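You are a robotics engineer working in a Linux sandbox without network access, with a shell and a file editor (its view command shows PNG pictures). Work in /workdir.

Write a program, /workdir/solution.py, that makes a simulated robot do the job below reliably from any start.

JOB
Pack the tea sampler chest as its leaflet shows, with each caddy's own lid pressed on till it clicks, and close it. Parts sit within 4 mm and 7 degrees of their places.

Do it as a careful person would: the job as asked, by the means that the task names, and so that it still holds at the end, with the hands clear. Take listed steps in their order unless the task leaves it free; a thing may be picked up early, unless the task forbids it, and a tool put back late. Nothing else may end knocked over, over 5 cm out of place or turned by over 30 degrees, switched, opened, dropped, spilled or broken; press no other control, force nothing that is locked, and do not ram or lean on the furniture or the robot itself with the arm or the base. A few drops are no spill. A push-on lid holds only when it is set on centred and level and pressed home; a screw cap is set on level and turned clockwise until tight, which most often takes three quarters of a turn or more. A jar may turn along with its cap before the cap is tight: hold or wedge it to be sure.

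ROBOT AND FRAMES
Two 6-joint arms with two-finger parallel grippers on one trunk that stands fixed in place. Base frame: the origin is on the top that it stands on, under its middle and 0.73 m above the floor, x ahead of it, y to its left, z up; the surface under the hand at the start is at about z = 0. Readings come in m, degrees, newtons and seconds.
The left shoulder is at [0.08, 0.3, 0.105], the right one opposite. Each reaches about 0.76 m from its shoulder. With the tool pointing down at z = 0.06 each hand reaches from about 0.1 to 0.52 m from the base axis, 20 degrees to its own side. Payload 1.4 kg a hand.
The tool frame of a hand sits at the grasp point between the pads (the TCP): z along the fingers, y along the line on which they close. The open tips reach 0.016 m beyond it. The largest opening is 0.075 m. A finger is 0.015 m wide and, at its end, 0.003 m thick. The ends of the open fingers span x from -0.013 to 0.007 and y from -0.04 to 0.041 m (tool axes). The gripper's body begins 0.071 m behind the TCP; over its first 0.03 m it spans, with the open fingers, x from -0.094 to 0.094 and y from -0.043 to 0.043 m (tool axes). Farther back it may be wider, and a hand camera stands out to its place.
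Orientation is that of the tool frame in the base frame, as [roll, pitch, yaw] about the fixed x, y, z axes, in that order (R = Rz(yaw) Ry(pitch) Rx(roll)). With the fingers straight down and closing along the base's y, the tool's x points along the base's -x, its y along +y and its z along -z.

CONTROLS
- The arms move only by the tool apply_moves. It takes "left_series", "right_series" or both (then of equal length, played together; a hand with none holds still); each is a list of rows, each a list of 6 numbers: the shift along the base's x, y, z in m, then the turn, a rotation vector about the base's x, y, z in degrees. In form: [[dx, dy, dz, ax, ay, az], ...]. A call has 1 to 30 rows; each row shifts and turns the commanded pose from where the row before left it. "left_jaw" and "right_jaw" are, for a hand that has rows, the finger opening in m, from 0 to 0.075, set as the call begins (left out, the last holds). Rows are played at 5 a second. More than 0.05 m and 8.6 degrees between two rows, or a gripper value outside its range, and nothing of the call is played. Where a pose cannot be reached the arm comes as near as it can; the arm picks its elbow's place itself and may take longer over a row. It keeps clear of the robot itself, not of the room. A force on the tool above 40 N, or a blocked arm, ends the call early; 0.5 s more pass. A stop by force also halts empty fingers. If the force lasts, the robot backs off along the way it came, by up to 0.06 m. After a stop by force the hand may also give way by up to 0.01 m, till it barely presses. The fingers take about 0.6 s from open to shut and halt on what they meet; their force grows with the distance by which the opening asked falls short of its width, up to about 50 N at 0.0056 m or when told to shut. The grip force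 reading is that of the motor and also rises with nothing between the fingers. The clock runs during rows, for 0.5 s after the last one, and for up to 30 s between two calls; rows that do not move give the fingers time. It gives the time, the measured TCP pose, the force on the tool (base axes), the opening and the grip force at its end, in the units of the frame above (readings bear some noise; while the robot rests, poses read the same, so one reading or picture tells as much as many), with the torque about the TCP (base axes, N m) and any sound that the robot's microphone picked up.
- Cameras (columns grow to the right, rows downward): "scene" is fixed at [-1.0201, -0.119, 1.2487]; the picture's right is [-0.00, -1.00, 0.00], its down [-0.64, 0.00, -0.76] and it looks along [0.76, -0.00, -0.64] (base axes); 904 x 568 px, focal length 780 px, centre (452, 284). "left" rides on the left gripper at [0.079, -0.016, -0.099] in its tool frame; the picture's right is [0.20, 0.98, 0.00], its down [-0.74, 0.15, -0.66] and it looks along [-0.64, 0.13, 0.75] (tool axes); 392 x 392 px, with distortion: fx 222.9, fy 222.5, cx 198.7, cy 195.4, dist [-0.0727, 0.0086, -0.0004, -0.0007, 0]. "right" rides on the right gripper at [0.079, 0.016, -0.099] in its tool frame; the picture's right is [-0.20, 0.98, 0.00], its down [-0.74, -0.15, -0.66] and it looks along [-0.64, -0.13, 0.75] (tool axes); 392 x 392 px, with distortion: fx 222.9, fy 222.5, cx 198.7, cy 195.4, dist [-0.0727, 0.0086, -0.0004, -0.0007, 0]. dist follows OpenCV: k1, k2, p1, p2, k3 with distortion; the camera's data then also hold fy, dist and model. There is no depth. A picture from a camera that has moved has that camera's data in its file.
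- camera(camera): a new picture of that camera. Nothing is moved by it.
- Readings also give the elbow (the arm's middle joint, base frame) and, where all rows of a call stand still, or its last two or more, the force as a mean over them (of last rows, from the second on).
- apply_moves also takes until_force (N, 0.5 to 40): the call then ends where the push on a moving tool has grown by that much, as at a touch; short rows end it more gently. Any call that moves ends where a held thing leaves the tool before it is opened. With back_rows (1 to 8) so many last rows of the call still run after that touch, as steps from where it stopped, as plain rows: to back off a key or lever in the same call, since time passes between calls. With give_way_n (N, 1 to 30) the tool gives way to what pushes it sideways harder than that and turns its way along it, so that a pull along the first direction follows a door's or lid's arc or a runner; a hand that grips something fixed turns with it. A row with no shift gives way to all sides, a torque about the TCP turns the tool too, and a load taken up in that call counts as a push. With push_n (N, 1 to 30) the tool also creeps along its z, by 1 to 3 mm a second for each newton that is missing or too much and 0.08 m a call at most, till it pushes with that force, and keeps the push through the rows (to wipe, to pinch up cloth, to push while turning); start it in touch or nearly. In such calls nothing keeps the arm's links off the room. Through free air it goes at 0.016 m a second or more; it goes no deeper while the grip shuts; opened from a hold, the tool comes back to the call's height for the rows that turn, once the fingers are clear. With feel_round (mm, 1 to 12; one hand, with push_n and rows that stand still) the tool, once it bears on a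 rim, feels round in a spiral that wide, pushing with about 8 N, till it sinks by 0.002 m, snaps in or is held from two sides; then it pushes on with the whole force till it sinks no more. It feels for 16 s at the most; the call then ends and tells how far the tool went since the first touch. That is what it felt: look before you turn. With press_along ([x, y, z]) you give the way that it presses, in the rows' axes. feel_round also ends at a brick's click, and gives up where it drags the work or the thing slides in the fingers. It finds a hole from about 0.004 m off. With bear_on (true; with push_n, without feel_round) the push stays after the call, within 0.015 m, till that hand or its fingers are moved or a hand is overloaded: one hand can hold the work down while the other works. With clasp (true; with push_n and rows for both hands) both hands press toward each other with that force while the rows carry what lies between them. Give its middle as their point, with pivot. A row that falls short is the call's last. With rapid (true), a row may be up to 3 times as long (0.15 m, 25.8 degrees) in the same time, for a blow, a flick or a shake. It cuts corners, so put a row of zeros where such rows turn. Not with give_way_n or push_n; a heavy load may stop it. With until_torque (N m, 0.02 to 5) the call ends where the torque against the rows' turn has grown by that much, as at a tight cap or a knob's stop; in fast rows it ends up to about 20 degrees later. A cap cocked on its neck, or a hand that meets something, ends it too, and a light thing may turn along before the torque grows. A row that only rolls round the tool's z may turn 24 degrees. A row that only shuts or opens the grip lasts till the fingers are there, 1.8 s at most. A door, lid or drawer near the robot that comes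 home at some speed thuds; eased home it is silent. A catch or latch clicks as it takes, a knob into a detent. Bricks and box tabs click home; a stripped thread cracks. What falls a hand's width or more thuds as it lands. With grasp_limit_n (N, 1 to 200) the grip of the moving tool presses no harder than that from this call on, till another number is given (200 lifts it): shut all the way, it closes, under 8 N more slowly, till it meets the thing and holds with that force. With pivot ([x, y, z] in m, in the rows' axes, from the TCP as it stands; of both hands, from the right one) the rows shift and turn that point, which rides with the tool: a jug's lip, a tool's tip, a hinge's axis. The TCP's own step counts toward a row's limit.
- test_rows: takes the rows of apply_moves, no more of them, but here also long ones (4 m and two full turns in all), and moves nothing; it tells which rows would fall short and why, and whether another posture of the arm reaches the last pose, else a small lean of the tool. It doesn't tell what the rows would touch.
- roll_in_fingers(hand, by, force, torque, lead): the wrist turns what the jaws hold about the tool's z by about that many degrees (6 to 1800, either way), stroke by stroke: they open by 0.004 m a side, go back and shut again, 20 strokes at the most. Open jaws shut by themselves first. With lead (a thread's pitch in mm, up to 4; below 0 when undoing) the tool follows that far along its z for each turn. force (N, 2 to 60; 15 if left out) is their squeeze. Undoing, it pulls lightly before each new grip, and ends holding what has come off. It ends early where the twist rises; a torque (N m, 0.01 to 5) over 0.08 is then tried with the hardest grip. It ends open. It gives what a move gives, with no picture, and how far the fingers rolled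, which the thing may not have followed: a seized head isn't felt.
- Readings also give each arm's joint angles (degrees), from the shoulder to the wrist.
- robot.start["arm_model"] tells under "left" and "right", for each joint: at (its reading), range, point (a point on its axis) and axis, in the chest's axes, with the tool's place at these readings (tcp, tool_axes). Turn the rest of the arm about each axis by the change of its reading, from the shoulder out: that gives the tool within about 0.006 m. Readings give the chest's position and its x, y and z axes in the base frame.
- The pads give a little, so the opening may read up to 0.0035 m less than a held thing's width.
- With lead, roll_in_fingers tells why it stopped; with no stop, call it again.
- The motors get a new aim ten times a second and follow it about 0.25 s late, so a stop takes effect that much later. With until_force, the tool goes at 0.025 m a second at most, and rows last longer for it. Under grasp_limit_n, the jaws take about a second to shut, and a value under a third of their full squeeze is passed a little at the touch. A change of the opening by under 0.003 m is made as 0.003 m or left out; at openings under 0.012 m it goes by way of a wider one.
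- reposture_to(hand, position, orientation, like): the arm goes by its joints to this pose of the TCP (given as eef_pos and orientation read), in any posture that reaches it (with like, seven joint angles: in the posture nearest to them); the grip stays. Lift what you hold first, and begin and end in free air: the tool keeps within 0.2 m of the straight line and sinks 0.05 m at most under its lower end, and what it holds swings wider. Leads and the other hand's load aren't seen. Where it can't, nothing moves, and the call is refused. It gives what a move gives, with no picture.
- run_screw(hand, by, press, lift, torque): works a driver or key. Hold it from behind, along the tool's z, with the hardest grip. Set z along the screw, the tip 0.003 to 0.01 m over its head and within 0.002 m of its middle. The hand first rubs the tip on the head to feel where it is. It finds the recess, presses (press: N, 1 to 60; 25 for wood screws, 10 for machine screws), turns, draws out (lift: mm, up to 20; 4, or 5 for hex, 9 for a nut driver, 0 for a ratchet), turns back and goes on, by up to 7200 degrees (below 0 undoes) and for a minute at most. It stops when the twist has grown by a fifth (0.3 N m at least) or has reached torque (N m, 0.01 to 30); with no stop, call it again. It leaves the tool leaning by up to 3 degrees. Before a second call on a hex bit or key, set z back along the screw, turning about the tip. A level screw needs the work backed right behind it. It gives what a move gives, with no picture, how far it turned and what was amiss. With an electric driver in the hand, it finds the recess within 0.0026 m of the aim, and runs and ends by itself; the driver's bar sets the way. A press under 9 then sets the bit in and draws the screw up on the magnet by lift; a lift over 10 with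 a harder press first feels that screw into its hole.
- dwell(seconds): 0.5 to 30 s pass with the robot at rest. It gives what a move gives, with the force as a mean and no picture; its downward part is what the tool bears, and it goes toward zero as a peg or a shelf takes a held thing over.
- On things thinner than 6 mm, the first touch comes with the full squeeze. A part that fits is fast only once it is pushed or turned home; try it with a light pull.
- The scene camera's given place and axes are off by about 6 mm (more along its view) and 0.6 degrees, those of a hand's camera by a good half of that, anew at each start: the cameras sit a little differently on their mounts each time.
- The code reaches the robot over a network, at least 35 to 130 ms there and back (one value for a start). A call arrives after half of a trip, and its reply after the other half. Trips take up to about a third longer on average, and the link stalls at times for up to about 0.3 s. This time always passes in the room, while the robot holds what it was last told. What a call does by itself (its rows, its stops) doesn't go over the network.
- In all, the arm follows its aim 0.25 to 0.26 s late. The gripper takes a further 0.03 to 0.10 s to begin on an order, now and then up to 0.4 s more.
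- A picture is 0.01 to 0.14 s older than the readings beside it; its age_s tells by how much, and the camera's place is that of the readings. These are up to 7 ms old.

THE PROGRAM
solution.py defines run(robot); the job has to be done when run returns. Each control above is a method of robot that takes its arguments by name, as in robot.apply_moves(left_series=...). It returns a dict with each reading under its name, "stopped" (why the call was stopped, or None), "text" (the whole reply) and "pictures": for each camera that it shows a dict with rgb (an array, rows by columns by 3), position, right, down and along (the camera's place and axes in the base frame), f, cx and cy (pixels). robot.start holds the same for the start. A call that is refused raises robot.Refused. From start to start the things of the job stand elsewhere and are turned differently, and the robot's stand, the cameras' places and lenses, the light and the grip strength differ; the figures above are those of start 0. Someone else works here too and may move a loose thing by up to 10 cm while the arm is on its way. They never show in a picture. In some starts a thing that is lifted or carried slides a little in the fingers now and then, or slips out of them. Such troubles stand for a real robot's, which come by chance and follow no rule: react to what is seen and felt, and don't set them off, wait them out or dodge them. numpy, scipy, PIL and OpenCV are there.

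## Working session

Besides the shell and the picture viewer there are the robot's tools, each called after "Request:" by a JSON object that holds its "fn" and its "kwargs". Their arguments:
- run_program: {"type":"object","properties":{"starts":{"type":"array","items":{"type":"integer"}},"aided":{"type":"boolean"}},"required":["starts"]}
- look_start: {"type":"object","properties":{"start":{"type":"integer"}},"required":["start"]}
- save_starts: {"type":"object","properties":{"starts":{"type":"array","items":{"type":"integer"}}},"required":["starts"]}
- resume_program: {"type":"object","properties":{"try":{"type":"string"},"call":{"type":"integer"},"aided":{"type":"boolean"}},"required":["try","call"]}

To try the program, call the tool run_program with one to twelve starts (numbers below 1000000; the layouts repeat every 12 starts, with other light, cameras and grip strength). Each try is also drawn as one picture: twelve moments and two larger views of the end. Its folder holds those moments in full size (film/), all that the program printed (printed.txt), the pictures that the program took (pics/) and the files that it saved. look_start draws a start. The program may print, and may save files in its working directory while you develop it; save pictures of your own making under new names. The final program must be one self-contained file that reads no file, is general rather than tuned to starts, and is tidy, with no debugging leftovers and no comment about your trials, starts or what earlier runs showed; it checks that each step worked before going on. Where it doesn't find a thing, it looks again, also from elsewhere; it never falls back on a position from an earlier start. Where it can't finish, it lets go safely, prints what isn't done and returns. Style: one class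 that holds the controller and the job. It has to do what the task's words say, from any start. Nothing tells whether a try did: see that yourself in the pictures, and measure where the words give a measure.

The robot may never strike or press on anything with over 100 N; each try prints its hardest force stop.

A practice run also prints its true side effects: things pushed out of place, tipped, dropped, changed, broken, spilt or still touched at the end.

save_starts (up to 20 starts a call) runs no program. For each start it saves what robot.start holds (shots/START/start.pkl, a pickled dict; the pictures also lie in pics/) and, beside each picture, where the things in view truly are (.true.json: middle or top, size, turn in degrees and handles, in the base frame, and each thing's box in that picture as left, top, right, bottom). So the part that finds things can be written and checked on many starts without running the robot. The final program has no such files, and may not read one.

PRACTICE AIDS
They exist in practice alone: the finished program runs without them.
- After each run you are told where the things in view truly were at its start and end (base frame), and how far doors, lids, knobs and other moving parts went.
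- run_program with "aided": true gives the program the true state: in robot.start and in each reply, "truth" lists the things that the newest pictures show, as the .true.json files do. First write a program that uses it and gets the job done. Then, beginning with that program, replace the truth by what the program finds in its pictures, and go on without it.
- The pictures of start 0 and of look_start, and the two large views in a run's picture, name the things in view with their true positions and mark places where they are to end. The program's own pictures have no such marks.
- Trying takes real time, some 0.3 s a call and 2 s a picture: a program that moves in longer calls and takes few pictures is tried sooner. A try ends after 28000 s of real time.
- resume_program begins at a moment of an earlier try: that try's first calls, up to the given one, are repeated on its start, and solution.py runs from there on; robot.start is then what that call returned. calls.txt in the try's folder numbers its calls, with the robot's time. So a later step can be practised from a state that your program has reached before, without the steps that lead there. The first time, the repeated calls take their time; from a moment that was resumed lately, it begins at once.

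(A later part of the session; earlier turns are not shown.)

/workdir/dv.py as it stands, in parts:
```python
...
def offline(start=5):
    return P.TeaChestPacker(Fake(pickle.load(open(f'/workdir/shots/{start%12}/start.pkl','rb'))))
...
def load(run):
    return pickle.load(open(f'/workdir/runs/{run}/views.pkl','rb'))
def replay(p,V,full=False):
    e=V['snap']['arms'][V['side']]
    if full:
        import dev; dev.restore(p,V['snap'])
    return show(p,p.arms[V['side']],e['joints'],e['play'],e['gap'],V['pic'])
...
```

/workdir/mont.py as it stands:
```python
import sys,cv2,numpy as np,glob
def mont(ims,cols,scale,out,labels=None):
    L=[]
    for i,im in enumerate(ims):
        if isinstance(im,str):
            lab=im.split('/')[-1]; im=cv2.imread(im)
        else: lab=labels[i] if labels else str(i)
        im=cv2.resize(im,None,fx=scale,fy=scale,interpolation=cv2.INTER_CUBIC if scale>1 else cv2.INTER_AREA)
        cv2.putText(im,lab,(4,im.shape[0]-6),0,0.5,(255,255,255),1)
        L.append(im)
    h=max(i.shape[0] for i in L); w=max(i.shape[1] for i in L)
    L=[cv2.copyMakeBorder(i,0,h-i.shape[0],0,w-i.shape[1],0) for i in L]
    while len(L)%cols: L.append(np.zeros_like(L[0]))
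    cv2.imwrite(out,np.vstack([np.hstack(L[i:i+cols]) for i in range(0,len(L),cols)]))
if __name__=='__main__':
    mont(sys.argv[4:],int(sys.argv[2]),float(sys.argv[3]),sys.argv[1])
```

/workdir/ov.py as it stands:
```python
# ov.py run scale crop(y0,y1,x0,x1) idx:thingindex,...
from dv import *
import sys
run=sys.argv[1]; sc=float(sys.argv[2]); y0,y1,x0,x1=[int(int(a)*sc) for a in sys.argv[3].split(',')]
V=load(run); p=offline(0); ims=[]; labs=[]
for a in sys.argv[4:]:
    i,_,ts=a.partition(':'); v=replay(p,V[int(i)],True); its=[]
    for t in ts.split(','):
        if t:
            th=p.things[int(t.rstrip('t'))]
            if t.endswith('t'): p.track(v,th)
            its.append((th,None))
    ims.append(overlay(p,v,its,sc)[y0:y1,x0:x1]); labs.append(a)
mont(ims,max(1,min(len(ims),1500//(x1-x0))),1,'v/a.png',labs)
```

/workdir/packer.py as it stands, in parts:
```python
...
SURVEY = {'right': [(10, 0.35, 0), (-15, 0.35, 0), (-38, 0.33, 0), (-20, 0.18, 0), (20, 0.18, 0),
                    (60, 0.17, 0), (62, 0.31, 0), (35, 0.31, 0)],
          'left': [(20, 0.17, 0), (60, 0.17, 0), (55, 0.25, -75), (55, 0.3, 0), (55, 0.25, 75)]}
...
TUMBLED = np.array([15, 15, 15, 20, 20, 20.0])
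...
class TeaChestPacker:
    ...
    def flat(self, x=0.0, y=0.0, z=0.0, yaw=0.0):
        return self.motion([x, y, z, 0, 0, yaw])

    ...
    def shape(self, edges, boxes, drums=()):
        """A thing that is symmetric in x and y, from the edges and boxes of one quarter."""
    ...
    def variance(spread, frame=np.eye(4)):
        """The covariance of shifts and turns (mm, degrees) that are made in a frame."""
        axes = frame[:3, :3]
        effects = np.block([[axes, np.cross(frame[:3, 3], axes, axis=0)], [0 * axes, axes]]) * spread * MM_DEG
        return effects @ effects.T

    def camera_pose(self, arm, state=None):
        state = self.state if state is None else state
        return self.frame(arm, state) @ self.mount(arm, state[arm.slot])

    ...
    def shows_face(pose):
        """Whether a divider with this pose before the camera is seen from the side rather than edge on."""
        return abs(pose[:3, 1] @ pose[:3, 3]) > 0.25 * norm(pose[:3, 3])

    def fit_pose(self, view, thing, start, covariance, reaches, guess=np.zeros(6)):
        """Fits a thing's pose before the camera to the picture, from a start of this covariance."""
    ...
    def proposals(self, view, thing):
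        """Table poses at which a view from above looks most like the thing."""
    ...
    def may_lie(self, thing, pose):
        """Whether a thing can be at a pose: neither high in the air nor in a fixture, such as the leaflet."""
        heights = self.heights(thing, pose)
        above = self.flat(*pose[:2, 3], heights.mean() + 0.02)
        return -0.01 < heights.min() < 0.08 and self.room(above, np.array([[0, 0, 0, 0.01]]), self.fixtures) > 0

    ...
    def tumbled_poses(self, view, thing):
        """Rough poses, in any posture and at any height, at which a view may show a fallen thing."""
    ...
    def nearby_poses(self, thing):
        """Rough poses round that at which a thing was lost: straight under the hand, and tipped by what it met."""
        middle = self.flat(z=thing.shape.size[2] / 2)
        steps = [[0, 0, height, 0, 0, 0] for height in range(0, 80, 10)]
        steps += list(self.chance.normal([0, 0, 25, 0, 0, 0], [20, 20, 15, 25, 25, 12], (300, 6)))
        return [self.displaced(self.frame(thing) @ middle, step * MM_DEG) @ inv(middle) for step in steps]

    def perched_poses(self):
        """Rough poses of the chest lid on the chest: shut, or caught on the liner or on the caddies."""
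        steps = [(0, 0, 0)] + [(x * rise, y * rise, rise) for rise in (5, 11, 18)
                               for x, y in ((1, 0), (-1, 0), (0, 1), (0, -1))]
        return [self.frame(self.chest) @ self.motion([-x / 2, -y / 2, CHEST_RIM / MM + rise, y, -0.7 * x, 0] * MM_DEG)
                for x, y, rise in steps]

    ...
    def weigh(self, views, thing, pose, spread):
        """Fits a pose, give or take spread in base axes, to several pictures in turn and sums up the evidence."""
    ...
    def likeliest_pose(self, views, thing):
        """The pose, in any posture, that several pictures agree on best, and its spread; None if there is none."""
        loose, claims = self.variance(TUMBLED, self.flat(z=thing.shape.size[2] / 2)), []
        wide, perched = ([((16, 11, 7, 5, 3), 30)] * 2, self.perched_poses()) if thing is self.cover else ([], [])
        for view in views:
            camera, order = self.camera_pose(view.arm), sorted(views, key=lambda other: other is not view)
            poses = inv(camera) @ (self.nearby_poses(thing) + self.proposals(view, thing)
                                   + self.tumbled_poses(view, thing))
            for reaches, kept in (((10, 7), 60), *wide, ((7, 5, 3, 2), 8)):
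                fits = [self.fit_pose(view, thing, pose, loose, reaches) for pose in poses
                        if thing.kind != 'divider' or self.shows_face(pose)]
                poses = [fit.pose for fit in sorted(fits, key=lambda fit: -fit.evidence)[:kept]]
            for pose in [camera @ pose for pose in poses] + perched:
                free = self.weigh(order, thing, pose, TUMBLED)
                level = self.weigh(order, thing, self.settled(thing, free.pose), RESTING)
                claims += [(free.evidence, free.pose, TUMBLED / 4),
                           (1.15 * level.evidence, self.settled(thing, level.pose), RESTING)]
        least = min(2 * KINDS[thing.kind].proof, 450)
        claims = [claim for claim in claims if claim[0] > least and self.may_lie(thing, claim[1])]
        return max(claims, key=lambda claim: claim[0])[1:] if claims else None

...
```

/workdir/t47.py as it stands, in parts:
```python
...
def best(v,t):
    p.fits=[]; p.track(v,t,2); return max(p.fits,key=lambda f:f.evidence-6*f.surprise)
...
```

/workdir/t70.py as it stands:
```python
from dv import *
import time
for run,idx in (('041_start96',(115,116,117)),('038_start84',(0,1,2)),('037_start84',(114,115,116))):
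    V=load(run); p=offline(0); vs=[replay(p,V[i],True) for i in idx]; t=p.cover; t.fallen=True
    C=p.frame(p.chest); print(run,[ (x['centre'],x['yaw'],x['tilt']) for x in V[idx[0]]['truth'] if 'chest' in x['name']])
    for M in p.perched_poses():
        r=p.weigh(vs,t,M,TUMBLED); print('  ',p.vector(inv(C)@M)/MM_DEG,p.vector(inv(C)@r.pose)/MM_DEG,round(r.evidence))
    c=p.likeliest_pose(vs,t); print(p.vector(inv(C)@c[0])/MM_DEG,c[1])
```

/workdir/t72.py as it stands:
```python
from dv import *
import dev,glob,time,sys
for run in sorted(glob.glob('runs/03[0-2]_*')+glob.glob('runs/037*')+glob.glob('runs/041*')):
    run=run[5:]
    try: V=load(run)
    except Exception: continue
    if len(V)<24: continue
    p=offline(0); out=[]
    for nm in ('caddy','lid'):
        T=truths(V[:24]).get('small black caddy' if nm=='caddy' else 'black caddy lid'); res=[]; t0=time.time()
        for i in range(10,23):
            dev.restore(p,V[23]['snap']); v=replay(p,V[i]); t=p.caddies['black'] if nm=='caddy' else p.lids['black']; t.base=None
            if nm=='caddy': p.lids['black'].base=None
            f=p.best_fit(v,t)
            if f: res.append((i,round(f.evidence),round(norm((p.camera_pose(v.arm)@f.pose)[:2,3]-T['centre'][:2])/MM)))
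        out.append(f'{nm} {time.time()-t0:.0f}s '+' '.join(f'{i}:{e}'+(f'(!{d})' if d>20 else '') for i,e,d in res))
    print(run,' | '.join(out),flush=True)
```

```bash
cd /workdir && sed -i "s/; res=\[\]; t0=time.time()/; res=[]; t0=time.time()\n        if T is None: continue/" t72.py && timeout 570 python t72.py
```

```text
030_start57 caddy 12s 16:151 18:115 19:155 20:364 21:230 22:308 | lid 2s 10:164 11:229 17:91
030_start58 caddy 7s 15:154 16:469 | lid 1s 10:258 11:245 12:159
030_start59 caddy 9s 15:96 16:334 19:160 | lid 2s 13:265 14:240 15:255
030_start61 caddy 10s 15:203 16:248 17:242 19:185 20:230
030_start64 caddy 10s 18:343 19:205 20:100 | lid 2s 13:179 14:112 15:133 17:347
030_start66 caddy 11s 15:284 16:326 17:365 19:270 20:165 21:261 22:121
030_start68 caddy 9s 15:95
030_start72 caddy 14s 18:400 19:355 20:468 21:292 22:119
032_start63 caddy 9s 14:345 15:170 16:361 17:344 19:89 21:142
032_start70 caddy 8s 16:373 | lid 1s 10:273 11:213 12:144
032_start71 caddy 9s 16:361 19:179
032_start75 caddy 10s 14:361 15:144 16:395 17:362 19:161 21:155
032_start76 caddy 11s 15:115 16:210 19:167 20:199 | lid 2s 13:220 14:118 15:94 17:254
032_start82 caddy 7s 16:357 | lid 2s 10:260 11:227 12:159
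037_start84 caddy 12s 18:359 19:281 20:241 21:203 | lid 2s 13:90 14:89 15:128 16:63 17:275 21:75 22:116
037_start85 caddy 10s 15:320 16:511 17:481 19:202 20:181
037_start86 caddy 8s 15:138 16:263 17:266
037_start89 caddy 10s 15:213 16:333 17:464 19:216 20:538
037_start90 caddy 12s 15:269 16:340 19:194 20:293 21:203
037_start91 caddy 11s 15:117 16:263 19:86 | lid 2s 10:258 11:316 13:120 14:93 17:178
041_start101 caddy 9s 14:111 15:172 16:344 17:342 19:187 20:560 21:259
041_start87 caddy 8s 14:339 15:202 16:425 17:382 19:154 21:174
041_start88 caddy 9s 15:109 16:133 18:250 19:202 20:181 | lid 2s 13:208 14:114 15:150 17:337
041_start92 caddy 9s 
041_start93 caddy 12s 16:164 18:113 19:150 20:399 21:269 22:253
041_start94 caddy 7s 16:334
041_start95 caddy 9s 16:330 19:196
041_start96 caddy 13s 18:357 19:335 20:359 21:290
```

```bash
cd /workdir && python - <<'E'
s=open('packer.py').read()
s=s.replace("(60, 0.17, 0), (62, 0.31, 0), (35, 0.31, 0)],","(60, 0.17, 0), (62, 0.24, 0), (62, 0.31, 0), (35, 0.31, 0)],")
open('packer.py','w').write(s)
E
grep -A1 'rummage chest lid' runs/*/dev.txt | cut -c1-120 | grep -v '^--' | head -70
```

```text
runs/030_start66/dev.txt:   v95 rummage chest lid True 2s [ 483.4 -423.6   32.8] tilt 0
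runs/030_start66/dev.txt-   TRUE [ 475. -433.   33.] tilt 0
runs/030_start68/dev.txt:   v121 rummage chest lid True 2s [ 566.5 -345.3   32.4] tilt 0
runs/030_start68/dev.txt-   TRUE [ 564. -345.   33.] tilt 0
runs/037_start84/dev.txt:   v114 rummage chest lid False 27s [451.4 -81.6  35.4] tilt 2
runs/037_start84/dev.txt-   TRUE [457. -58.  61.] tilt 35
runs/037_start84/dev.txt:   v117 rummage chest lid False 3s [451.4 -81.6  35.4] tilt 2
runs/037_start84/dev.txt-   TRUE [457. -58.  61.] tilt 35
runs/037_start84/dev.txt:   v120 rummage chest lid False 17s [451.4 -81.6  35.4] tilt 2
runs/037_start84/dev.txt-   TRUE [457. -58.  61.] tilt 35
runs/037_start86/dev.txt:   v122 rummage chest lid True 2s [ 387.7 -495.    33.1] tilt 0
runs/037_start86/dev.txt-   TRUE [ 382. -500.   33.] tilt 0
runs/037_start90/dev.txt:   v115 rummage chest lid True 2s [ 626.9 -292.    32.8] tilt 0
runs/037_start90/dev.txt-   TRUE [ 619. -303.   33.] tilt 0
runs/038_start84/dev.txt:   v0 rummage chest lid False 17s [451.4 -81.6  35.4] tilt 2
runs/038_start84/dev.txt-   TRUE [457. -58.  61.] tilt 35
runs/038_start84/dev.txt:   v3 rummage chest lid False 15s [451.4 -81.6  35.4] tilt 2
runs/038_start84/dev.txt-   TRUE [457. -58.  61.] tilt 35
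runs/038_start84/dev.txt:   v6 rummage chest lid False 24s [451.4 -81.6  35.4] tilt 2
runs/038_start84/dev.txt-   TRUE [457. -58.  61.] tilt 35
runs/039_start84/dev.txt:   v0 rummage chest lid True 32s [461.9 -52.6  61.3] tilt 36
runs/039_start84/dev.txt-   TRUE [457. -58.  61.] tilt 35
runs/041_start101/dev.txt:   v162 rummage chest lid True 2s [ 548.  -351.8   33.1] tilt 0
runs/041_start101/dev.txt-   TRUE [ 569. -331.   33.] tilt 0
runs/041_start87/dev.txt:   v116 rummage chest lid True 2s [ 601.6 -317.6   32.6] tilt 0
runs/041_start87/dev.txt-   TRUE [ 608. -316.   33.] tilt 0
runs/041_start88/dev.txt:   v113 rummage chest lid True 2s [ 587.8 -267.1   32.2] tilt 0
runs/041_start88/dev.txt-   TRUE [ 586. -274.   33.] tilt 0
runs/041_start93/dev.txt:   v100 rummage chest lid True 2s [ 552.5 -370.5   33. ] tilt 0
runs/041_start93/dev.txt-   TRUE [ 562. -364.   33.] tilt 0
runs/041_start94/dev.txt:   v119 rummage chest lid True 2s [ 523.4 -268.5   32.9] tilt 0
runs/041_start94/dev.txt-   TRUE [ 540. -259.   33.] tilt 0
runs/041_start95/dev.txt:   v110 rummage chest lid True 2s [ 554.5 -191.4   32.4] tilt 0
runs/041_start95/dev.txt-   TRUE [ 569. -191.   33.] tilt 0
runs/041_start96/dev.txt:   v115 rummage chest lid False 46s [366.6 -50.1  34. ] tilt 1
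runs/041_start96/dev.txt-   TRUE [360. -63.  68.] tilt 5
runs/041_start96/dev.txt:   v118 rummage chest lid False 6s [366.6 -50.1  34. ] tilt 1
runs/041_start96/dev.txt-   TRUE [360. -63.  68.] tilt 5
runs/041_start96/dev.txt:   v121 rummage chest lid False 23s [366.6 -50.1  34. ] tilt 1
runs/041_start96/dev.txt-   TRUE [360. -63.  68.] tilt 5
runs/041_start96/dev.txt:   v124 rummage chest lid False 32s [366.6 -50.1  34. ] tilt 1
runs/041_start96/dev.txt-   TRUE [360. -63.  68.] tilt 5
runs/041_start96/dev.txt:   v127 rummage chest lid False 28s [366.6 -50.1  34. ] tilt 1
runs/041_start96/dev.txt-   TRUE [360. -63.  68.] tilt 5
```

```bash
cd /workdir && cat > t73.py <<'E'
from dv import *
import time,sys
def staged(p,views,thing,mode):
    loose=p.variance(TUMBLED,p.flat(z=thing.shape.size[2]/2)); best=[]
    for view in views:
        camera=p.camera_pose(view.arm); order=sorted(views,key=lambda o:o is not view)
        poses=inv(camera)@(p.nearby_poses(thing)+p.proposals(view,thing)+p.tumbled_poses(view,thing))
        W=(16,11,7,5,3)
        stages={'A':(((10,7),60),(W,30),(W,30),((7,5,3,2),8)),
                'B':(((10,7),60),(W,30),(W,30),((7,5,3,2),8)),
                'C':(((10,7,5,3),60),(W,30),(W,30),((7,5,3,2),8)),
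                'D':(((16,11,7,5,3),60),((10,7,5,5,3),30),((7,5,3,2),8)),
                'E':(((10,7,5,5),100),((5,5,5,3),30),((7,5,3,2),8))}[mode]
        old=[]
        for reaches,kept in stages:
            fits=[p.fit_pose(view,thing,pose,loose,reaches) for pose in poses]
            if mode!='A': fits=[f for f in fits if p.may_lie(thing,camera@f.pose)]
            if mode=='C' and reaches==W: fits+=old
            old=sorted(fits,key=lambda f:-f.evidence)[:kept]; poses=[f.pose for f in old]
        best.append(max([(p.weigh(order,thing,camera@pose,TUMBLED).evidence) for pose in poses],default=-9999))
    return np.round(best)
for run,idx in (('041_start96',(115,116,117)),('037_start84',(114,115,116)),('038_start84',(0,1,2)),('039_start84',(0,1,2))):
    V=load(run); p=offline(0); vs=[replay(p,V[i],True) for i in idx]; t=p.cover; t.fallen=True
    for mode in sys.argv[1]:
        t0=time.time(); print(run,mode,[staged(p,vs,t,mode).tolist() for _ in range(2)],round(time.time()-t0),flush=True)
E
(timeout 570 python t73.py ABE > o1.txt &) ; timeout 570 python t73.py CD; sleep 5; cat o1.txt
```

```text
041_start96 C [[2343.0, 2348.0, 2337.0], [2348.0, 2348.0, -67.0]] 523
041_start96 A [[325.0, -700.0, 444.0], [445.0, 2348.0, 396.0]] 292
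```

```bash
cd /workdir && pkill -f t73.py; export OMP_NUM_THREADS=1 OPENBLAS_NUM_THREADS=1; sed -i 's/^import time,sys/import time,sys; cv2.setNumThreads(1)/' t73.py; (nohup python t73.py ABE > o1.txt 2>&1 &) ; (nohup python t73.py CD > o2.txt 2>&1 &); sleep 560; cat o1.txt o2.txt
```

```text
041_start96 A [[325.0, -700.0, 444.0], [445.0, 2348.0, 396.0]] 99
041_start96 B [[498.0, 2348.0, -100.0], [-90.0, 2348.0, -82.0]] 102
041_start96 E [[2342.0, 2348.0, 2340.0], [2342.0, 2348.0, 2340.0]] 177
037_start84 A [[335.0, 228.0, 218.0], [344.0, 228.0, 207.0]] 81
037_start84 B [[178.0, 231.0, 41.0], [374.0, 233.0, 62.0]] 79
041_start96 C [[2343.0, 2348.0, 2337.0], [2348.0, 2348.0, -67.0]] 168
041_start96 D [[2335.0, 2348.0, -85.0], [2343.0, 2348.0, -64.0]] 222
037_start84 C [[11.0, 220.0, 57.0], [290.0, 239.0, 37.0]] 131
```

```bash
cd /workdir && sleep 570; cat o1.txt o2.txt
```

```text
041_start96 A [[325.0, -700.0, 444.0], [445.0, 2348.0, 396.0]] 99
041_start96 B [[498.0, 2348.0, -100.0], [-90.0, 2348.0, -82.0]] 102
041_start96 E [[2342.0, 2348.0, 2340.0], [2342.0, 2348.0, 2340.0]] 177
037_start84 A [[335.0, 228.0, 218.0], [344.0, 228.0, 207.0]] 81
037_start84 B [[178.0, 231.0, 41.0], [374.0, 233.0, 62.0]] 79
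037_start84 E [[-4.0, 173.0, -88.0], [37.0, 20.0, 8.0]] 121
038_start84 A [[19.0, -78.0, 638.0], [616.0, -78.0, -433.0]] 70
038_start84 B [[-220.0, -78.0, -228.0], [111.0, -78.0, 645.0]] 69
038_start84 E [[-85.0, -78.0, 640.0], [-573.0, -78.0, 20.0]] 106
039_start84 A [[-209.0, -90.0, 557.0], [573.0, -90.0, -336.0]] 70
039_start84 B [[-266.0, -90.0, 551.0], [86.0, -90.0, 542.0]] 76
039_start84 E [[-388.0, -90.0, 530.0], [-638.0, -90.0, -45.0]] 108
041_start96 C [[2343.0, 2348.0, 2337.0], [2348.0, 2348.0, -67.0]] 168
041_start96 D [[2335.0, 2348.0, -85.0], [2343.0, 2348.0, -64.0]] 222
037_start84 C [[11.0, 220.0, 57.0], [290.0, 239.0, 37.0]] 131
037_start84 D [[30.0, -31.0, 33.0], [166.0, 442.0, 51.0]] 158
038_start84 C [[50.0, -413.0, -43.0], [-251.0, -78.0, 93.0]] 104
038_start84 D [[-155.0, -78.0, 646.0], [641.0, -78.0, 637.0]] 134
039_start84 C [[80.0, -245.0, -25.0], [568.0, -90.0, 557.0]] 112
039_start84 D [[52.0, -270.0, 554.0], [58.0, -90.0, 545.0]] 138
```

```bash
cd /workdir && sleep 200; tail -n 5 o1.txt o2.txt
```

```text
==> o1.txt <==
038_start84 B [[-220.0, -78.0, -228.0], [111.0, -78.0, 645.0]] 69
038_start84 E [[-85.0, -78.0, 640.0], [-573.0, -78.0, 20.0]] 106
039_start84 A [[-209.0, -90.0, 557.0], [573.0, -90.0, -336.0]] 70
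039_start84 B [[-266.0, -90.0, 551.0], [86.0, -90.0, 542.0]] 76
039_start84 E [[-388.0, -90.0, 530.0], [-638.0, -90.0, -45.0]] 108

==> o2.txt <==
037_start84 D [[30.0, -31.0, 33.0], [166.0, 442.0, 51.0]] 158
038_start84 C [[50.0, -413.0, -43.0], [-251.0, -78.0, 93.0]] 104
038_start84 D [[-155.0, -78.0, 646.0], [641.0, -78.0, 637.0]] 134
039_start84 C [[80.0, -245.0, -25.0], [568.0, -90.0, 557.0]] 112
039_start84 D [[52.0, -270.0, 554.0], [58.0, -90.0, 545.0]] 138
```

```bash
cd /workdir && cat t46.py; export OMP_NUM_THREADS=1 OPENBLAS_NUM_THREADS=1; (timeout 550 python t46.py caddy > o1.txt 2>&1 &) ; timeout 550 python t46.py lid > o2.txt 2>&1; sleep 20; cat o1.txt o2.txt | cut -c1-150
```

```text
from dv import *
import sys,time
cases=[]
for st in (12,15,17,19):
    V=load(f'022_start{st}')
    cases+=[(st,V,i,v['drop']) for i,v in enumerate(V) if 'drop' in v]
cases+=[(44,load('021_start44'),41,5),(30,load('020_start30'),32,9)]
ims=[];labs=[]
for st,V,i,k in cases:
    p=offline(0); t=p.things[k]
    if t.kind!=sys.argv[1] or len(sys.argv)>2 and f'{st}:{i}' not in sys.argv[2:]: continue
    replay(p,V[i+2],True); vs=[replay(p,V[i+j]) for j in range(3)]; t.fallen=True
    if (st,i) in((15,23),(15,27)):
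        u=p.dividers[0]; u.fallen=True; p.attach(u,None,LD,RESTING)
    if t.base is None or hasattr(t.parent,'joints'): print('nobase'); p.attach(t,None,p.flat(.3,0),TUMBLED)
    p.covariance[t.slot,t.slot]=p.variance(TUMBLED)
    t0=time.time(); ok=p.rummage(vs,t); E=p.frame(t); mid=p.carry(E,[0,0,t.shape.size[2]/2])
    c=[x for j in range(3) for x in V[i+j]['truth'] if x['name'].replace('small ','').replace('caddy lid','lid')==t.name]
    x=min(c,key=lambda x:norm(x['centre']-mid)) if c else None
    print(f'{st}:{i}',t.name,ok,'%.0fs'%(time.time()-t0),t.fallen,'tilt',round(np.arccos(E[2,2])/DEG),x and x['tilt'],'err',x and ((mid-x['centre'])*1e3).round(),flush=True)
    if (st,i)==(15,19): LD=E
    ims.append(overlay(p,vs[0],[(t,None)],1.5,crop=65 if t.kind!='lid' else 35)); labs.append(f'{st}:{i}')
mont(ims,7,1,f'v/{sys.argv[1]}.png',labs)
12:39 yellow caddy True 27s True tilt 8 8 err [6. 2. 0.]
12:44 blue caddy True 30s True tilt 0 0 err [ 7.  2. -2.]
12:49 black caddy True 28s True tilt 100 100 err [5. 2. 1.]
15:32 black caddy True 34s True tilt 90 90 err [-9.  5. -0.]
12:54 red lid True 8s True tilt 148 148 err [10.  1. -2.]
12:59 purple lid True 6s True tilt 180 180 err [ 8.  3. -0.]
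12:64 blue lid False 5s True tilt 0 90 err [-259.  340.  -13.]
15:47 red lid True 7s True tilt 149 149 err [-4.  3. -1.]
15:52 purple lid True 7s True tilt 0 0 err [-5.  4. -0.]
15:57 green lid True 7s True tilt 0 0 err [-6.  2. -0.]
15:62 blue lid True 7s True tilt 0 0 err [-5.  4. -0.]
17:48 red lid True 8s True tilt 180 180 err [-20.  -8.  -0.]
17:53 purple lid True 7s True tilt 180 180 err [-17.  -6.  -0.]
17:58 yellow lid True 7s True tilt 0 0 err [-15.  -6.  -0.]
17:63 black lid True 8s True tilt 0 None err None
19:50 green lid True 8s True tilt 19 23 err [ 0.  6. -1.]
19:55 blue lid True 9s True tilt 94 90 err [2. 7. 0.]
19:60 red lid True 8s True tilt 180 180 err [ 0.  8. -0.]
19:65 black lid True 9s True tilt 0 None err None
```

```bash
cd /workdir && export OMP_NUM_THREADS=1 OPENBLAS_NUM_THREADS=1; timeout 250 python t46.py divider > o3.txt 2>&1; python - <<'E'
s=open('packer.py').read()
s=s.replace('''        wide, perched = ([((16, 11, 7, 5, 3), 30)] * 2, self.perched_poses()) if thing is self.cover else ([], [])
''','''        rounds, perched = [((10, 7), 60)], []
        if thing is self.cover:
            rounds, perched = [((16, 11, 7, 5, 3), 60), ((10, 7, 5, 5, 3), 30)], self.perched_poses()
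''')
s=s.replace('''            for reaches, kept in (((10, 7), 60), *wide, ((7, 5, 3, 2), 8)):
                fits = [self.fit_pose(view, thing, pose, loose, reaches) for pose in poses
                        if thing.kind != 'divider' or self.shows_face(pose)]
''','''            for reaches, kept in rounds + [((7, 5, 3, 2), 8)]:
                fits = [self.fit_pose(view, thing, pose, loose, reaches) for pose in poses
                        if thing.kind != 'divider' or self.shows_face(pose)]
                fits = [fit for fit in fits if thing is not self.cover or self.may_lie(thing, camera @ fit.pose)]
''')
open('packer.py','w').write(s)
E
cat o3.txt; sed -i 's/    for M in p.perched_poses():/    for M in []:/; s/print(p.vector(inv(C)@c\[0\])\/MM_DEG,c\[1\])/print(c and (p.vector(inv(C)@c[0])\/MM_DEG,c[1]))/; s/037_start84.,(114,115,116)/039_start84'"'"',(0,1,2)/' t70.py; timeout 320 python t70.py
```

```text
12:26 short divider True 26s True tilt 90 90 err [ 8.  1. -0.]
12:34 short divider True 26s True tilt 90 90 err [5. 0. 1.]
15:19 long divider True 37s True tilt 90 90 err [-6.  4. -0.]
15:23 short divider True 2s False tilt 4 11 err [-10.  -0.  -0.]
15:27 short divider True 26s True tilt 86 85 err [-7.  4. -0.]
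17:23 short divider True 2s False tilt 0 0 err [-13.  -1.   1.]
17:27 short divider True 28s True tilt 1 0 err [-13.  -2.  -0.]
19:26 short divider True 28s True tilt 90 90 err [-1.  4. -0.]
19:30 short divider True 27s True tilt 90 86 err [-0.  6. -3.]
041_start96 [([0.363, -0.059, 0.02], -42.0, 0), ([0.36, -0.063, 0.068], -41.0, 5)]
(array([ 0.9, -2.1, 35.4,  5.1, -0. ,  0.5]), array([3.8, 3.8, 3.8, 5. , 5. , 5. ]))
038_start84 [([0.369, -0.059, 0.02], -42.0, 0), ([0.457, -0.058, 0.061], -56.0, 35)]
(array([ 61. ,  40.1,  34.3, -35.7,   4.1, -13.7]), array([3.8, 3.8, 3.8, 5. , 5. , 5. ]))
039_start84 [([0.369, -0.059, 0.02], -42.0, 0), ([0.457, -0.058, 0.061], -56.0, 35)]
(array([ 61.3,  40.4,  34.3, -35.7,   4. , -13.6]), array([3.8, 3.8, 3.8, 5. , 5. , 5. ]))
```

```bash
cd /workdir && cat runs/041_start92/solution.py; cp runs/041_start92/solution.py solution.py; cp packer.py packer_v8.py
```

```text
import sys; sys.path.insert(0,'/workdir')
from dev import *
def patch(p):
    chaos(p,2,1,0,0)
def run(robot): main(robot,'x','x',patch)
```

Request:
{"fn": "run_program", "kwargs": {"starts": [92,96], "aided": true}}

```text
start 92: the program ran to its end; ended at 258 s after 135 calls; force stops 1, the hardest at 43 N; side effects: none; picture: runs/042_start92/film.png
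truly, at the start (base frame, m): sampler chest middle [0.372, -0.207, 0.02], turned -72.0 degrees; long divider middle [0.135, -0.078, 0.022], turned -44.0 degrees; short divider middle [0.089, -0.125, 0.022], turned -44.0 degrees; short divider middle [0.112, -0.102, 0.022], turned -44.0 degrees; small red caddy middle [0.249, 0.021, 0.028], turned -52.0 degrees; small yellow caddy middle [0.25, -0.085, 0.028], turned -65.0 degrees; small green caddy middle [0.287, 0.113, 0.028], turned -46.0 degrees; small blue caddy middle [0.192, 0.094, 0.028], turned -40.0 degrees; small purple caddy middle [0.321, -0.05, 0.028], turned -28.0 degrees; small black caddy middle [0.164, -0.029, 0.028], turned -48.0 degrees; glazed chest lid middle [0.575, -0.342, 0.033], turned -46.0 degrees; red caddy lid middle [0.353, -0.484, 0.007], turned -37.0 degrees; yellow caddy lid middle [0.549, -0.48, 0.007], turned -44.0 degrees; green caddy lid middle [0.293, -0.403, 0.007], turned -51.0 degrees; blue caddy lid middle [0.495, -0.403, 0.007], turned -37.0 degrees; purple caddy lid middle [0.462, -0.471, 0.007], turned -61.0 degrees
truly, at the end (base frame, m): sampler chest middle [0.138, -0.078, 0.068], turned -126.0 degrees; long divider middle [0.139, -0.079, 0.071], turned 54.0 degrees; short divider middle [0.09, -0.123, 0.022], turned -44.0 degrees; short divider middle [0.124, -0.099, 0.068], turned -36.0 degrees; small red caddy middle [0.249, 0.021, 0.028], turned -52.0 degrees; small yellow caddy middle [0.25, -0.085, 0.028], turned -65.0 degrees; small green caddy middle [0.287, 0.113, 0.028], turned -46.0 degrees; small blue caddy middle [0.192, 0.094, 0.028], turned -40.0 degrees; small purple caddy middle [0.321, -0.05, 0.028], turned -28.0 degrees; small black caddy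 middle [0.167, -0.018, 0.028], turned -47.0 degrees; glazed chest lid middle [0.575, -0.342, 0.033], turned -46.0 degrees; red caddy lid middle [0.353, -0.484, 0.007], turned -37.0 degrees; yellow caddy lid middle [0.549, -0.48, 0.007], turned -44.0 degrees; green caddy lid middle [0.293, -0.403, 0.007], turned -51.0 degrees; blue caddy lid middle [0.495, -0.403, 0.007], turned -37.0 degrees; purple caddy lid middle [0.462, -0.471, 0.007], turned -61.0 degrees
Trouble: locate limit.
FAILED

start 96: the program ran to its end; ended at 984 s after 500 calls; force stops 0; side effects: none; picture: runs/042_start96/film.png
truly, at the start (base frame, m): sampler chest middle [0.371, -0.062, 0.02], turned -41.0 degrees; long divider middle [0.165, -0.124, 0.022], turned -34.0 degrees; short divider middle [0.129, -0.179, 0.022], turned -34.0 degrees; short divider middle [0.147, -0.152, 0.022], turned -34.0 degrees; small red caddy middle [0.266, 0.162, 0.028], turned -49.0 degrees; small yellow caddy middle [0.19, -0.031, 0.028], turned -11.0 degrees; small green caddy middle [0.294, 0.274, 0.028], turned -24.0 degrees; small blue caddy middle [0.111, 0.056, 0.028], turned -30.0 degrees; small purple caddy middle [0.352, 0.111, 0.028], turned -18.0 degrees; small black caddy middle [0.198, 0.104, 0.028], turned -68.0 degrees; glazed chest lid middle [0.554, -0.183, 0.033], turned -46.0 degrees; red caddy lid middle [0.345, -0.343, 0.007], turned -75.0 degrees; yellow caddy lid middle [0.483, -0.359, 0.007], turned -24.0 degrees; green caddy lid middle [0.387, -0.244, 0.007], turned -30.0 degrees; blue caddy lid middle [0.495, -0.269, 0.007], turned -34.0 degrees; purple caddy lid middle [0.42, -0.307, 0.007], turned -62.0 degrees
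truly, at the end (base frame, m): sampler chest middle [0.366, -0.063, 0.02], turned -41.0 degrees; long divider middle [0.366, -0.063, 0.023], turned 139.0 degrees; short divider middle [0.346, -0.046, 0.023], turned 49.0 degrees; small red caddy middle [0.344, -0.009, 0.034], turned -41.0 degrees; small yellow caddy middle [0.381, -0.044, 0.034], turned -41.0 degrees; small green caddy middle [0.422, -0.077, 0.034], turned -42.0 degrees; small blue caddy middle [0.309, -0.049, 0.034], turned -41.0 degrees; small purple caddy middle [0.347, -0.082, 0.034], turned 49.0 degrees; small black caddy middle [0.387, -0.116, 0.034], turned -41.0 degrees; glazed chest lid middle [0.366, -0.064, 0.063], turned -41.0 degrees; red caddy lid middle [0.344, -0.009, 0.059], turned -131.0 degrees; yellow caddy lid middle [0.381, -0.044, 0.059], turned 11.0 degrees; green caddy lid middle [0.422, -0.077, 0.059], turned -11.0 degrees; blue caddy lid middle [0.309, -0.049, 0.059], turned -46.0 degrees; purple caddy lid middle [0.347, -0.082, 0.059], turned -26.0 degrees; black caddy lid middle [0.387, -0.116, 0.059], turned 19.0 degrees
Trouble: the blue caddy slipped out of the fingers.
Trouble: the purple caddy slipped out of the fingers.
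Trouble: the red caddy slipped out of the fingers.
Trouble: the chest lid slipped out of the fingers.
The chest is packed and closed.
done 16
```

```bash
cd /workdir && sed "s/ real .*//" runs/042_start92/dev.txt | cut -c1-170 | sed -n '9,20p;48,140p'
```

```text
  locate chest
   v4 search chest True [ 375.5 -204.9   -0. ]
   v5 track chest True n352 s0.88 e1133 [ 4.3 -1.2 -0.1 -0.  -0.4 -0.1]
   v6 track chest True n381 s0.77 e1463 [-0.7  0.3  0.   0.2  0.1 -0. ]
   v7 track chest True n466 s0.73 e1306 [-0.8 -0.8  0.1 -0.2 -0.1  0. ]
   v8 track chest True n413 s0.89 e1737 [ 1.1 -0.3  0.3  0.1 -0.2 -0.1]
   v9 track chest False n34 s0.05 e-1959 [ 0.  0. -0. -0. -0. -0.]
   v9 search chest True [ 341.5 -254.8    0. ]
  locate chest
   v19 track chest True n424 s0.77 e1202 [ 0.4 -1.2 -0.2 -0.1 -0.1  0.3]
   v10 search long divider True [135.8 -75.9   5. ]
   v10 search short divider True [ 112.6 -100.     5. ]
   v24 track red caddy True n115 s0.58 e68 [-0.9  0.   0.4 -0.1  0.2 -0. ]
   v24 track yellow caddy True n88 s0.69 e77 [ 0.3 -0.1  0.1  0.  -0.1  0.3]
   v20 search blue caddy True [192.8  94.   -0. ]
== surveyed call 52 t 97
  take right long divider w4 o24 score 38 lean 0
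   v25 track long divider True n122 s0.86 e597 [-0.3 -0.4 -0.3  0.   0.2  0. ]
   #59 jaw 0 -> 3.4 35.4
== took long divider call 60 t 121
   v26 track long divider True n75 s0.87 e553 [ 1.1  0.1  1.  -0.1  0.3  0.4]
   v26 track chest True n397 s0.88 e1797 [ 0.4  0.3  0.1  0.   0.  -0.1]
   #64 to [-2.  0. 44.  0.  4.] -> [-1.2  0.9 44.1  0.   3.9  0.2] F [ 1.3 -0.5  0.2]
   v27 track long divider True n74 s0.85 e538 [ 2.  -0.3  2.3 -0.1 -0.6 -0.1]
   v27 track chest True n398 s0.90 e1847 [ 0.1 -0.3  0.1 -0.  -0.   0. ]
   #66 to [-2.  0. 44.  0.  4.] -> [-1.7 -0.5 43.7  0.   4.1 -0. ] F [ 1.8 -0.3  1. ]
   #68 to [ 2.  0. 24.  0.  4.] -> [ 2.6  0.4 25.7 -0.3  3.9  0.1] F [ 2.7  0.8 -0.5]
   #69 to [ 9.  0. 11.  0.  0.] -> [ 7.3  1.1  9.3  0.2  0.5 -0. ] F [ 1.5 -0.1  0.1]
   #70 to [ 0.  0. -5.] -> [ 4.4  1.4  1.8 -0.1 -0.6  0.1] F [-0.4  0.7  5.1]
   #72 jaw 16 -> 16.3 0.0
   v28 track chest True n455 s0.80 e2188 [-3.5 -1.4  0.4  0.4  0.1  0.2]
   v28 track long divider True n70 s0.71 e390 [-0.7  0.4 -0.1 -0.   0.  -0. ]
== done 1 call 74 t 153
  take right short divider w4 o24 score 32 lean 0
   v29 track short divider True n91 s0.54 e411 [ 0.5 -0.1 -0.1  0.1 -0.   0.1]
   #79 jaw 0 -> 3.1 35.7
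== took short divider call 80 t 164
   v30 track short divider True n68 s0.78 e487 [ 2.8 -0.1  0.5  0.3 -6.   1.3]
   v30 track chest True n439 s0.72 e1560 [ 0.3  0.4 -0.2 -0.2 -0.1 -0. ]
   #83 to [ 2.   0.  44.   0.  -6.1] -> [ 2.3  0.5 43.9  0.2 -6.2  0.3] F [ 2.4  0.4 -0.6]
   v31 track short divider True n68 s0.89 e484 [ 0.2  0.1  0.5  0.  -0.1  0.1]
   v31 track chest True n431 s0.71 e1526 [ 0.1  0.2  0.2  0.  -0.1 -0.1]
   #86 to [-2.   0.  24.   0.  -6.1] -> [ 1.3  0.6 25.4 -0.1 -6.6 -0.1] F [2.6 0.  1.6]
   #87 to [-9.  0. 18.  0.  0.] -> [-1.9 -0.  21.2  0.3 -1.7 -0.4] F [-0.4 -1.1  2. ]
   #88 to [0. 0. 8.] -> [ 0.2 -0.3 15.6 -0.2 -0.7 -0.1] F [-1.2 -0.8  4.3]
   #89 to [ 0.  0. -5.] -> [-0.9  0.1  6.4 -0.  -0.3 -0. ] F [ 0.  -0.6  6.8]
   v32 track short divider True n71 s0.94 e486 [ 0.5  0.1  0.6 -0.  -0.2  0.1]
   v32 track chest False n151 s0.15 e-1560 [0. 0. 0. 0. 0. 0.]
   v32 search chest False 
  locate chest
   v33 track chest False n34 s0.05 e-1760 [ 0.  0. -0. -0. -0.  0.]
   v33 search chest False 
   v34 track chest False n82 s0.13 e-867 [ 0.  0.  0. -0.  0. -0.]
   v34 search chest False 
   v35 track chest False n26 s0.06 e-1066 [ 0.  0.  0.  0. -0. -0.]
   v35 search chest False 
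   v36 track chest False n28 s0.04 e-1628 [ 0. -0.  0.  0. -0. -0.]
   v36 search chest False 
   v37 track chest False n19 s0.09 e-770 [ 0. -0.  0. -0. -0.  0.]
   v37 search chest False 
   v38 track chest False n0 s1.00 e0 [ 0. -0.  0. -0. -0. -0.]
   v38 search chest False 
   v39 track chest False n54 s0.09 e-1322 [ 0.  0.  0.  0. -0. -0.]
   v39 search chest False 
   v40 track chest False n86 s0.16 e-662 [ 0.  0.  0. -0.  0. -0.]
   v40 search chest False 
   v41 track chest False n10 s0.02 e-1004 [0. 0. 0. 0. 0. 0.]
   v41 search chest False 
   v42 track chest False n6 s0.03 e-650 [-0. -0.  0.  0.  0. -0.]
   v42 search chest False 
   v43 track chest False n0 s0.03 e-157 [ 0.  0.  0.  0.  0. -0.]
   v43 search chest False 
   v44 track chest False n13 s0.02 e-1671 [-0. -0.  0.  0.  0.  0.]
   v44 search chest False 
   v45 track chest False n45 s0.08 e-1754 [-0.  0.  0. -0.  0.  0.]
   v45 search chest False 
   v46 track chest False n12 s0.05 e-628 [ 0.  0.  0.  0. -0. -0.]
   v46 search chest False 
   v47 track chest False n0 s1.00 e0 [ 0. -0.  0.  0.  0. -0.]
   v47 search chest False 
   v48 track chest False n55 s0.14 e-877 [ 0. -0. -0. -0. -0. -0.]
   v48 search chest False 
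   v49 track chest False n28 s0.08 e-801 [ 0. -0.  0. -0.  0. -0.]
   v49 search chest False 
  put_away short divider
   v50 track short divider True n71 s0.94 e512 [-0.2  0.2  0.7  0.4  0.4  0. ]
  !! #129 t247.8 stopped in row 14 (right hand): the force on the tool passed its limit {'stops so far': '1, the hardest at 43 N'}
  !! #130 t249.3 None {'stops so far': '1, the hardest at 43 N'}
   #130 to [ 0. -0. -4.] -> [-12.3  11.5  49.    5.1   4.2   1.2] F [-0.8 -2.2  3.9]
  !! #131 t250.3 None {'stops so far': '1, the hardest at 43 N'}
  !! #132 t251.7 None {'stops so far': '1, the hardest at 43 N'}
   #132 jaw 16 -> 16.3 0.1
  !! #133 t253.5 None {'stops so far': '1, the hardest at 43 N'}
   v51 track short divider False n52 s0.18 e-6 [-0.  0.  0. -0. -0. -0.]
   v51 search short divider False 
  !! #135 t258.3 None {'stops so far': '1, the hardest at 43 N'}
FAILED short divider
FAILED 
```

View /workdir/runs/042_start92/film.png

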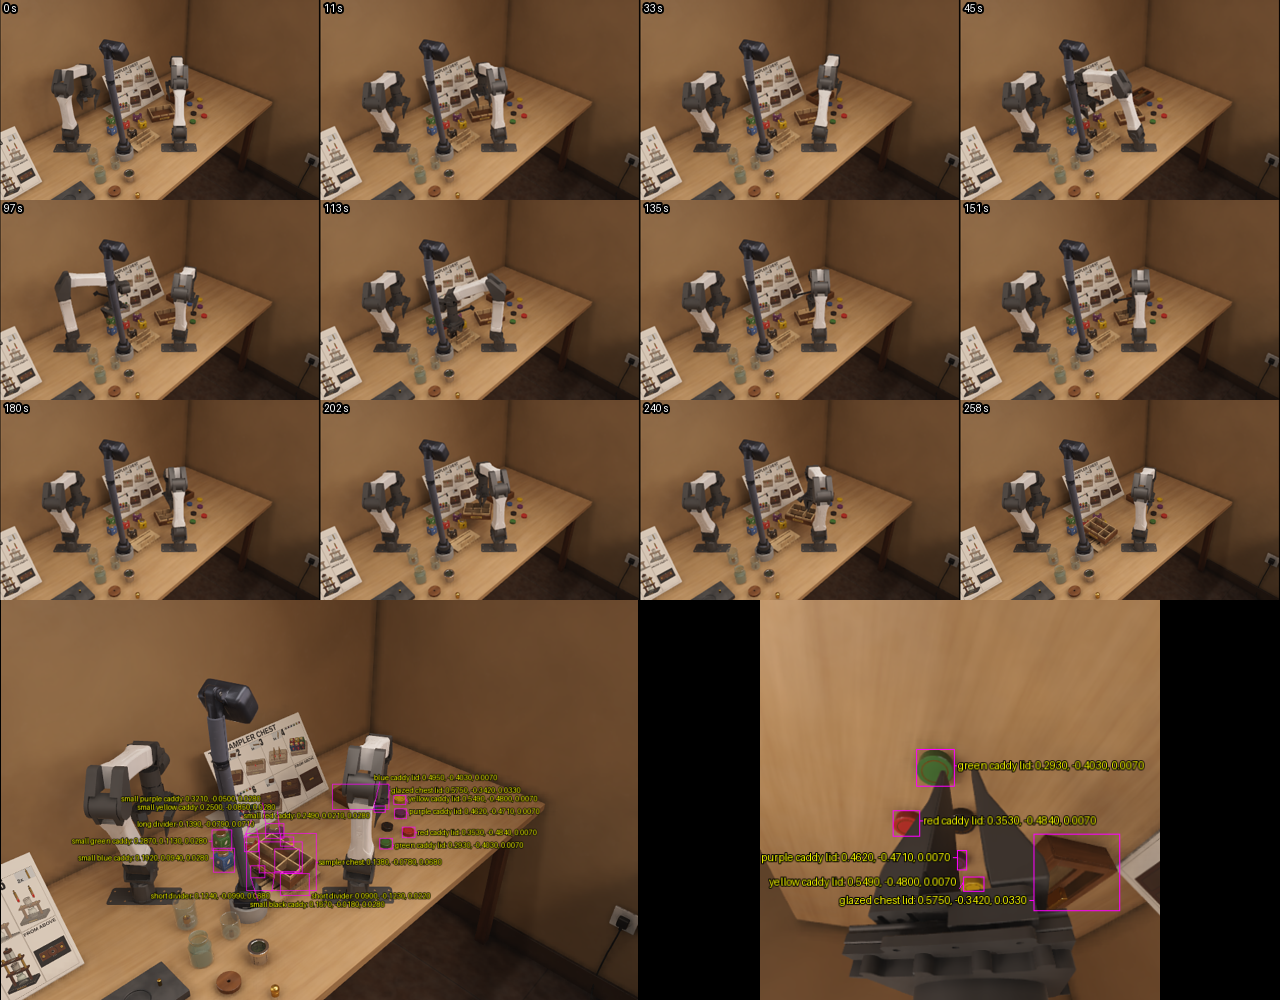

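```bash
cd /workdir && python ov.py 042_start92 2.5 0,300,40,340 28:0,1 31:0,2 32:2 33:2; python - <<'E'
from dv import *
V=load('042_start92')
for i in (26,27,28,29,30,31,32,33,40):
    print(i,[(t['name'][:5],t['centre'],t['yaw'],t['tilt'],t['foot_top_z']) for t in V[i]['truth'] if 'divider' in t['name'] or 'sampler' in t['name']])
E
```

```text
26 [('sampl', [0.338, -0.256, 0.02], -72.0, 0, [0.0, 0.04]), ('long ', [0.338, -0.255, 0.068], 108.0, 1, [0.05, 0.086]), ('short', [0.089, -0.125, 0.022], -44.0, 0, [0.005, 0.039]), ('short', [0.112, -0.102, 0.022], -44.0, 0, [0.005, 0.039])]
27 [('sampl', [0.338, -0.256, 0.02], -72.0, 0, [0.0, 0.04]), ('long ', [0.338, -0.256, 0.067], 108.0, 3, [0.046, 0.089]), ('short', [0.089, -0.125, 0.022], -44.0, 0, [0.005, 0.039]), ('short', [0.112, -0.102, 0.022], -44.0, 0, [0.005, 0.039])]
28 [('sampl', [0.336, -0.253, 0.02], -72.0, 0, [0.0, 0.04]), ('long ', [0.336, -0.254, 0.023], 108.0, 0, [0.006, 0.04]), ('short', [0.089, -0.125, 0.022], -44.0, 0, [0.005, 0.039]), ('short', [0.112, -0.102, 0.022], -44.0, 0, [0.005, 0.039])]
29 [('sampl', [0.336, -0.253, 0.02], -72.0, 0, [0.0, 0.04]), ('long ', [0.336, -0.254, 0.023], 108.0, 0, [0.006, 0.04]), ('short', [0.089, -0.125, 0.022], -44.0, 0, [0.005, 0.039]), ('short', [0.112, -0.102, 0.022], -44.0, 0, [0.005, 0.039])]
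30 [('sampl', [0.336, -0.253, 0.02], -72.0, 0, [0.0, 0.04]), ('long ', [0.336, -0.254, 0.023], 108.0, 0, [0.006, 0.04]), ('short', [0.089, -0.125, 0.022], -44.0, 0, [0.005, 0.039]), ('short', [0.343, -0.278, 0.068], 18.0, 0, [0.05, 0.085])]
31 [('sampl', [0.336, -0.253, 0.02], -72.0, 0, [0.0, 0.04]), ('long ', [0.336, -0.254, 0.023], 108.0, 0, [0.006, 0.04]), ('short', [0.089, -0.125, 0.022], -44.0, 0, [0.005, 0.039]), ('short', [0.343, -0.277, 0.066], 17.0, 0, [0.049, 0.083])]
32 [('sampl', [0.337, -0.254, 0.053], -73.0, 3, [0.028, 0.077]), ('long ', [0.337, -0.254, 0.056], 107.0, 3, [0.035, 0.076]), ('short', [0.089, -0.125, 0.022], -44.0, 0, [0.005, 0.039]), ('short', [0.345, -0.278, 0.064], 17.0, 6, [0.042, 0.086])]
33 [('sampl', [0.299, -0.236, 0.117], -81.0, 3, [0.091, 0.143]), ('long ', [0.298, -0.236, 0.121], 99.0, 3, [0.1, 0.141]), ('short', [0.089, -0.125, 0.022], -44.0, 0, [0.005, 0.039]), ('short', [0.303, -0.261, 0.128], 9.0, 3, [0.108, 0.149])]
40 [('sampl', [0.207, -0.219, 0.114], -70.0, 3, [0.088, 0.14]), ('long ', [0.206, -0.219, 0.117], 110.0, 3, [0.097, 0.137]), ('short', [0.089, -0.125, 0.022], -44.0, 0, [0.005, 0.039]), ('short', [0.216, -0.242, 0.127], 21.0, 3, [0.107, 0.147])]
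```

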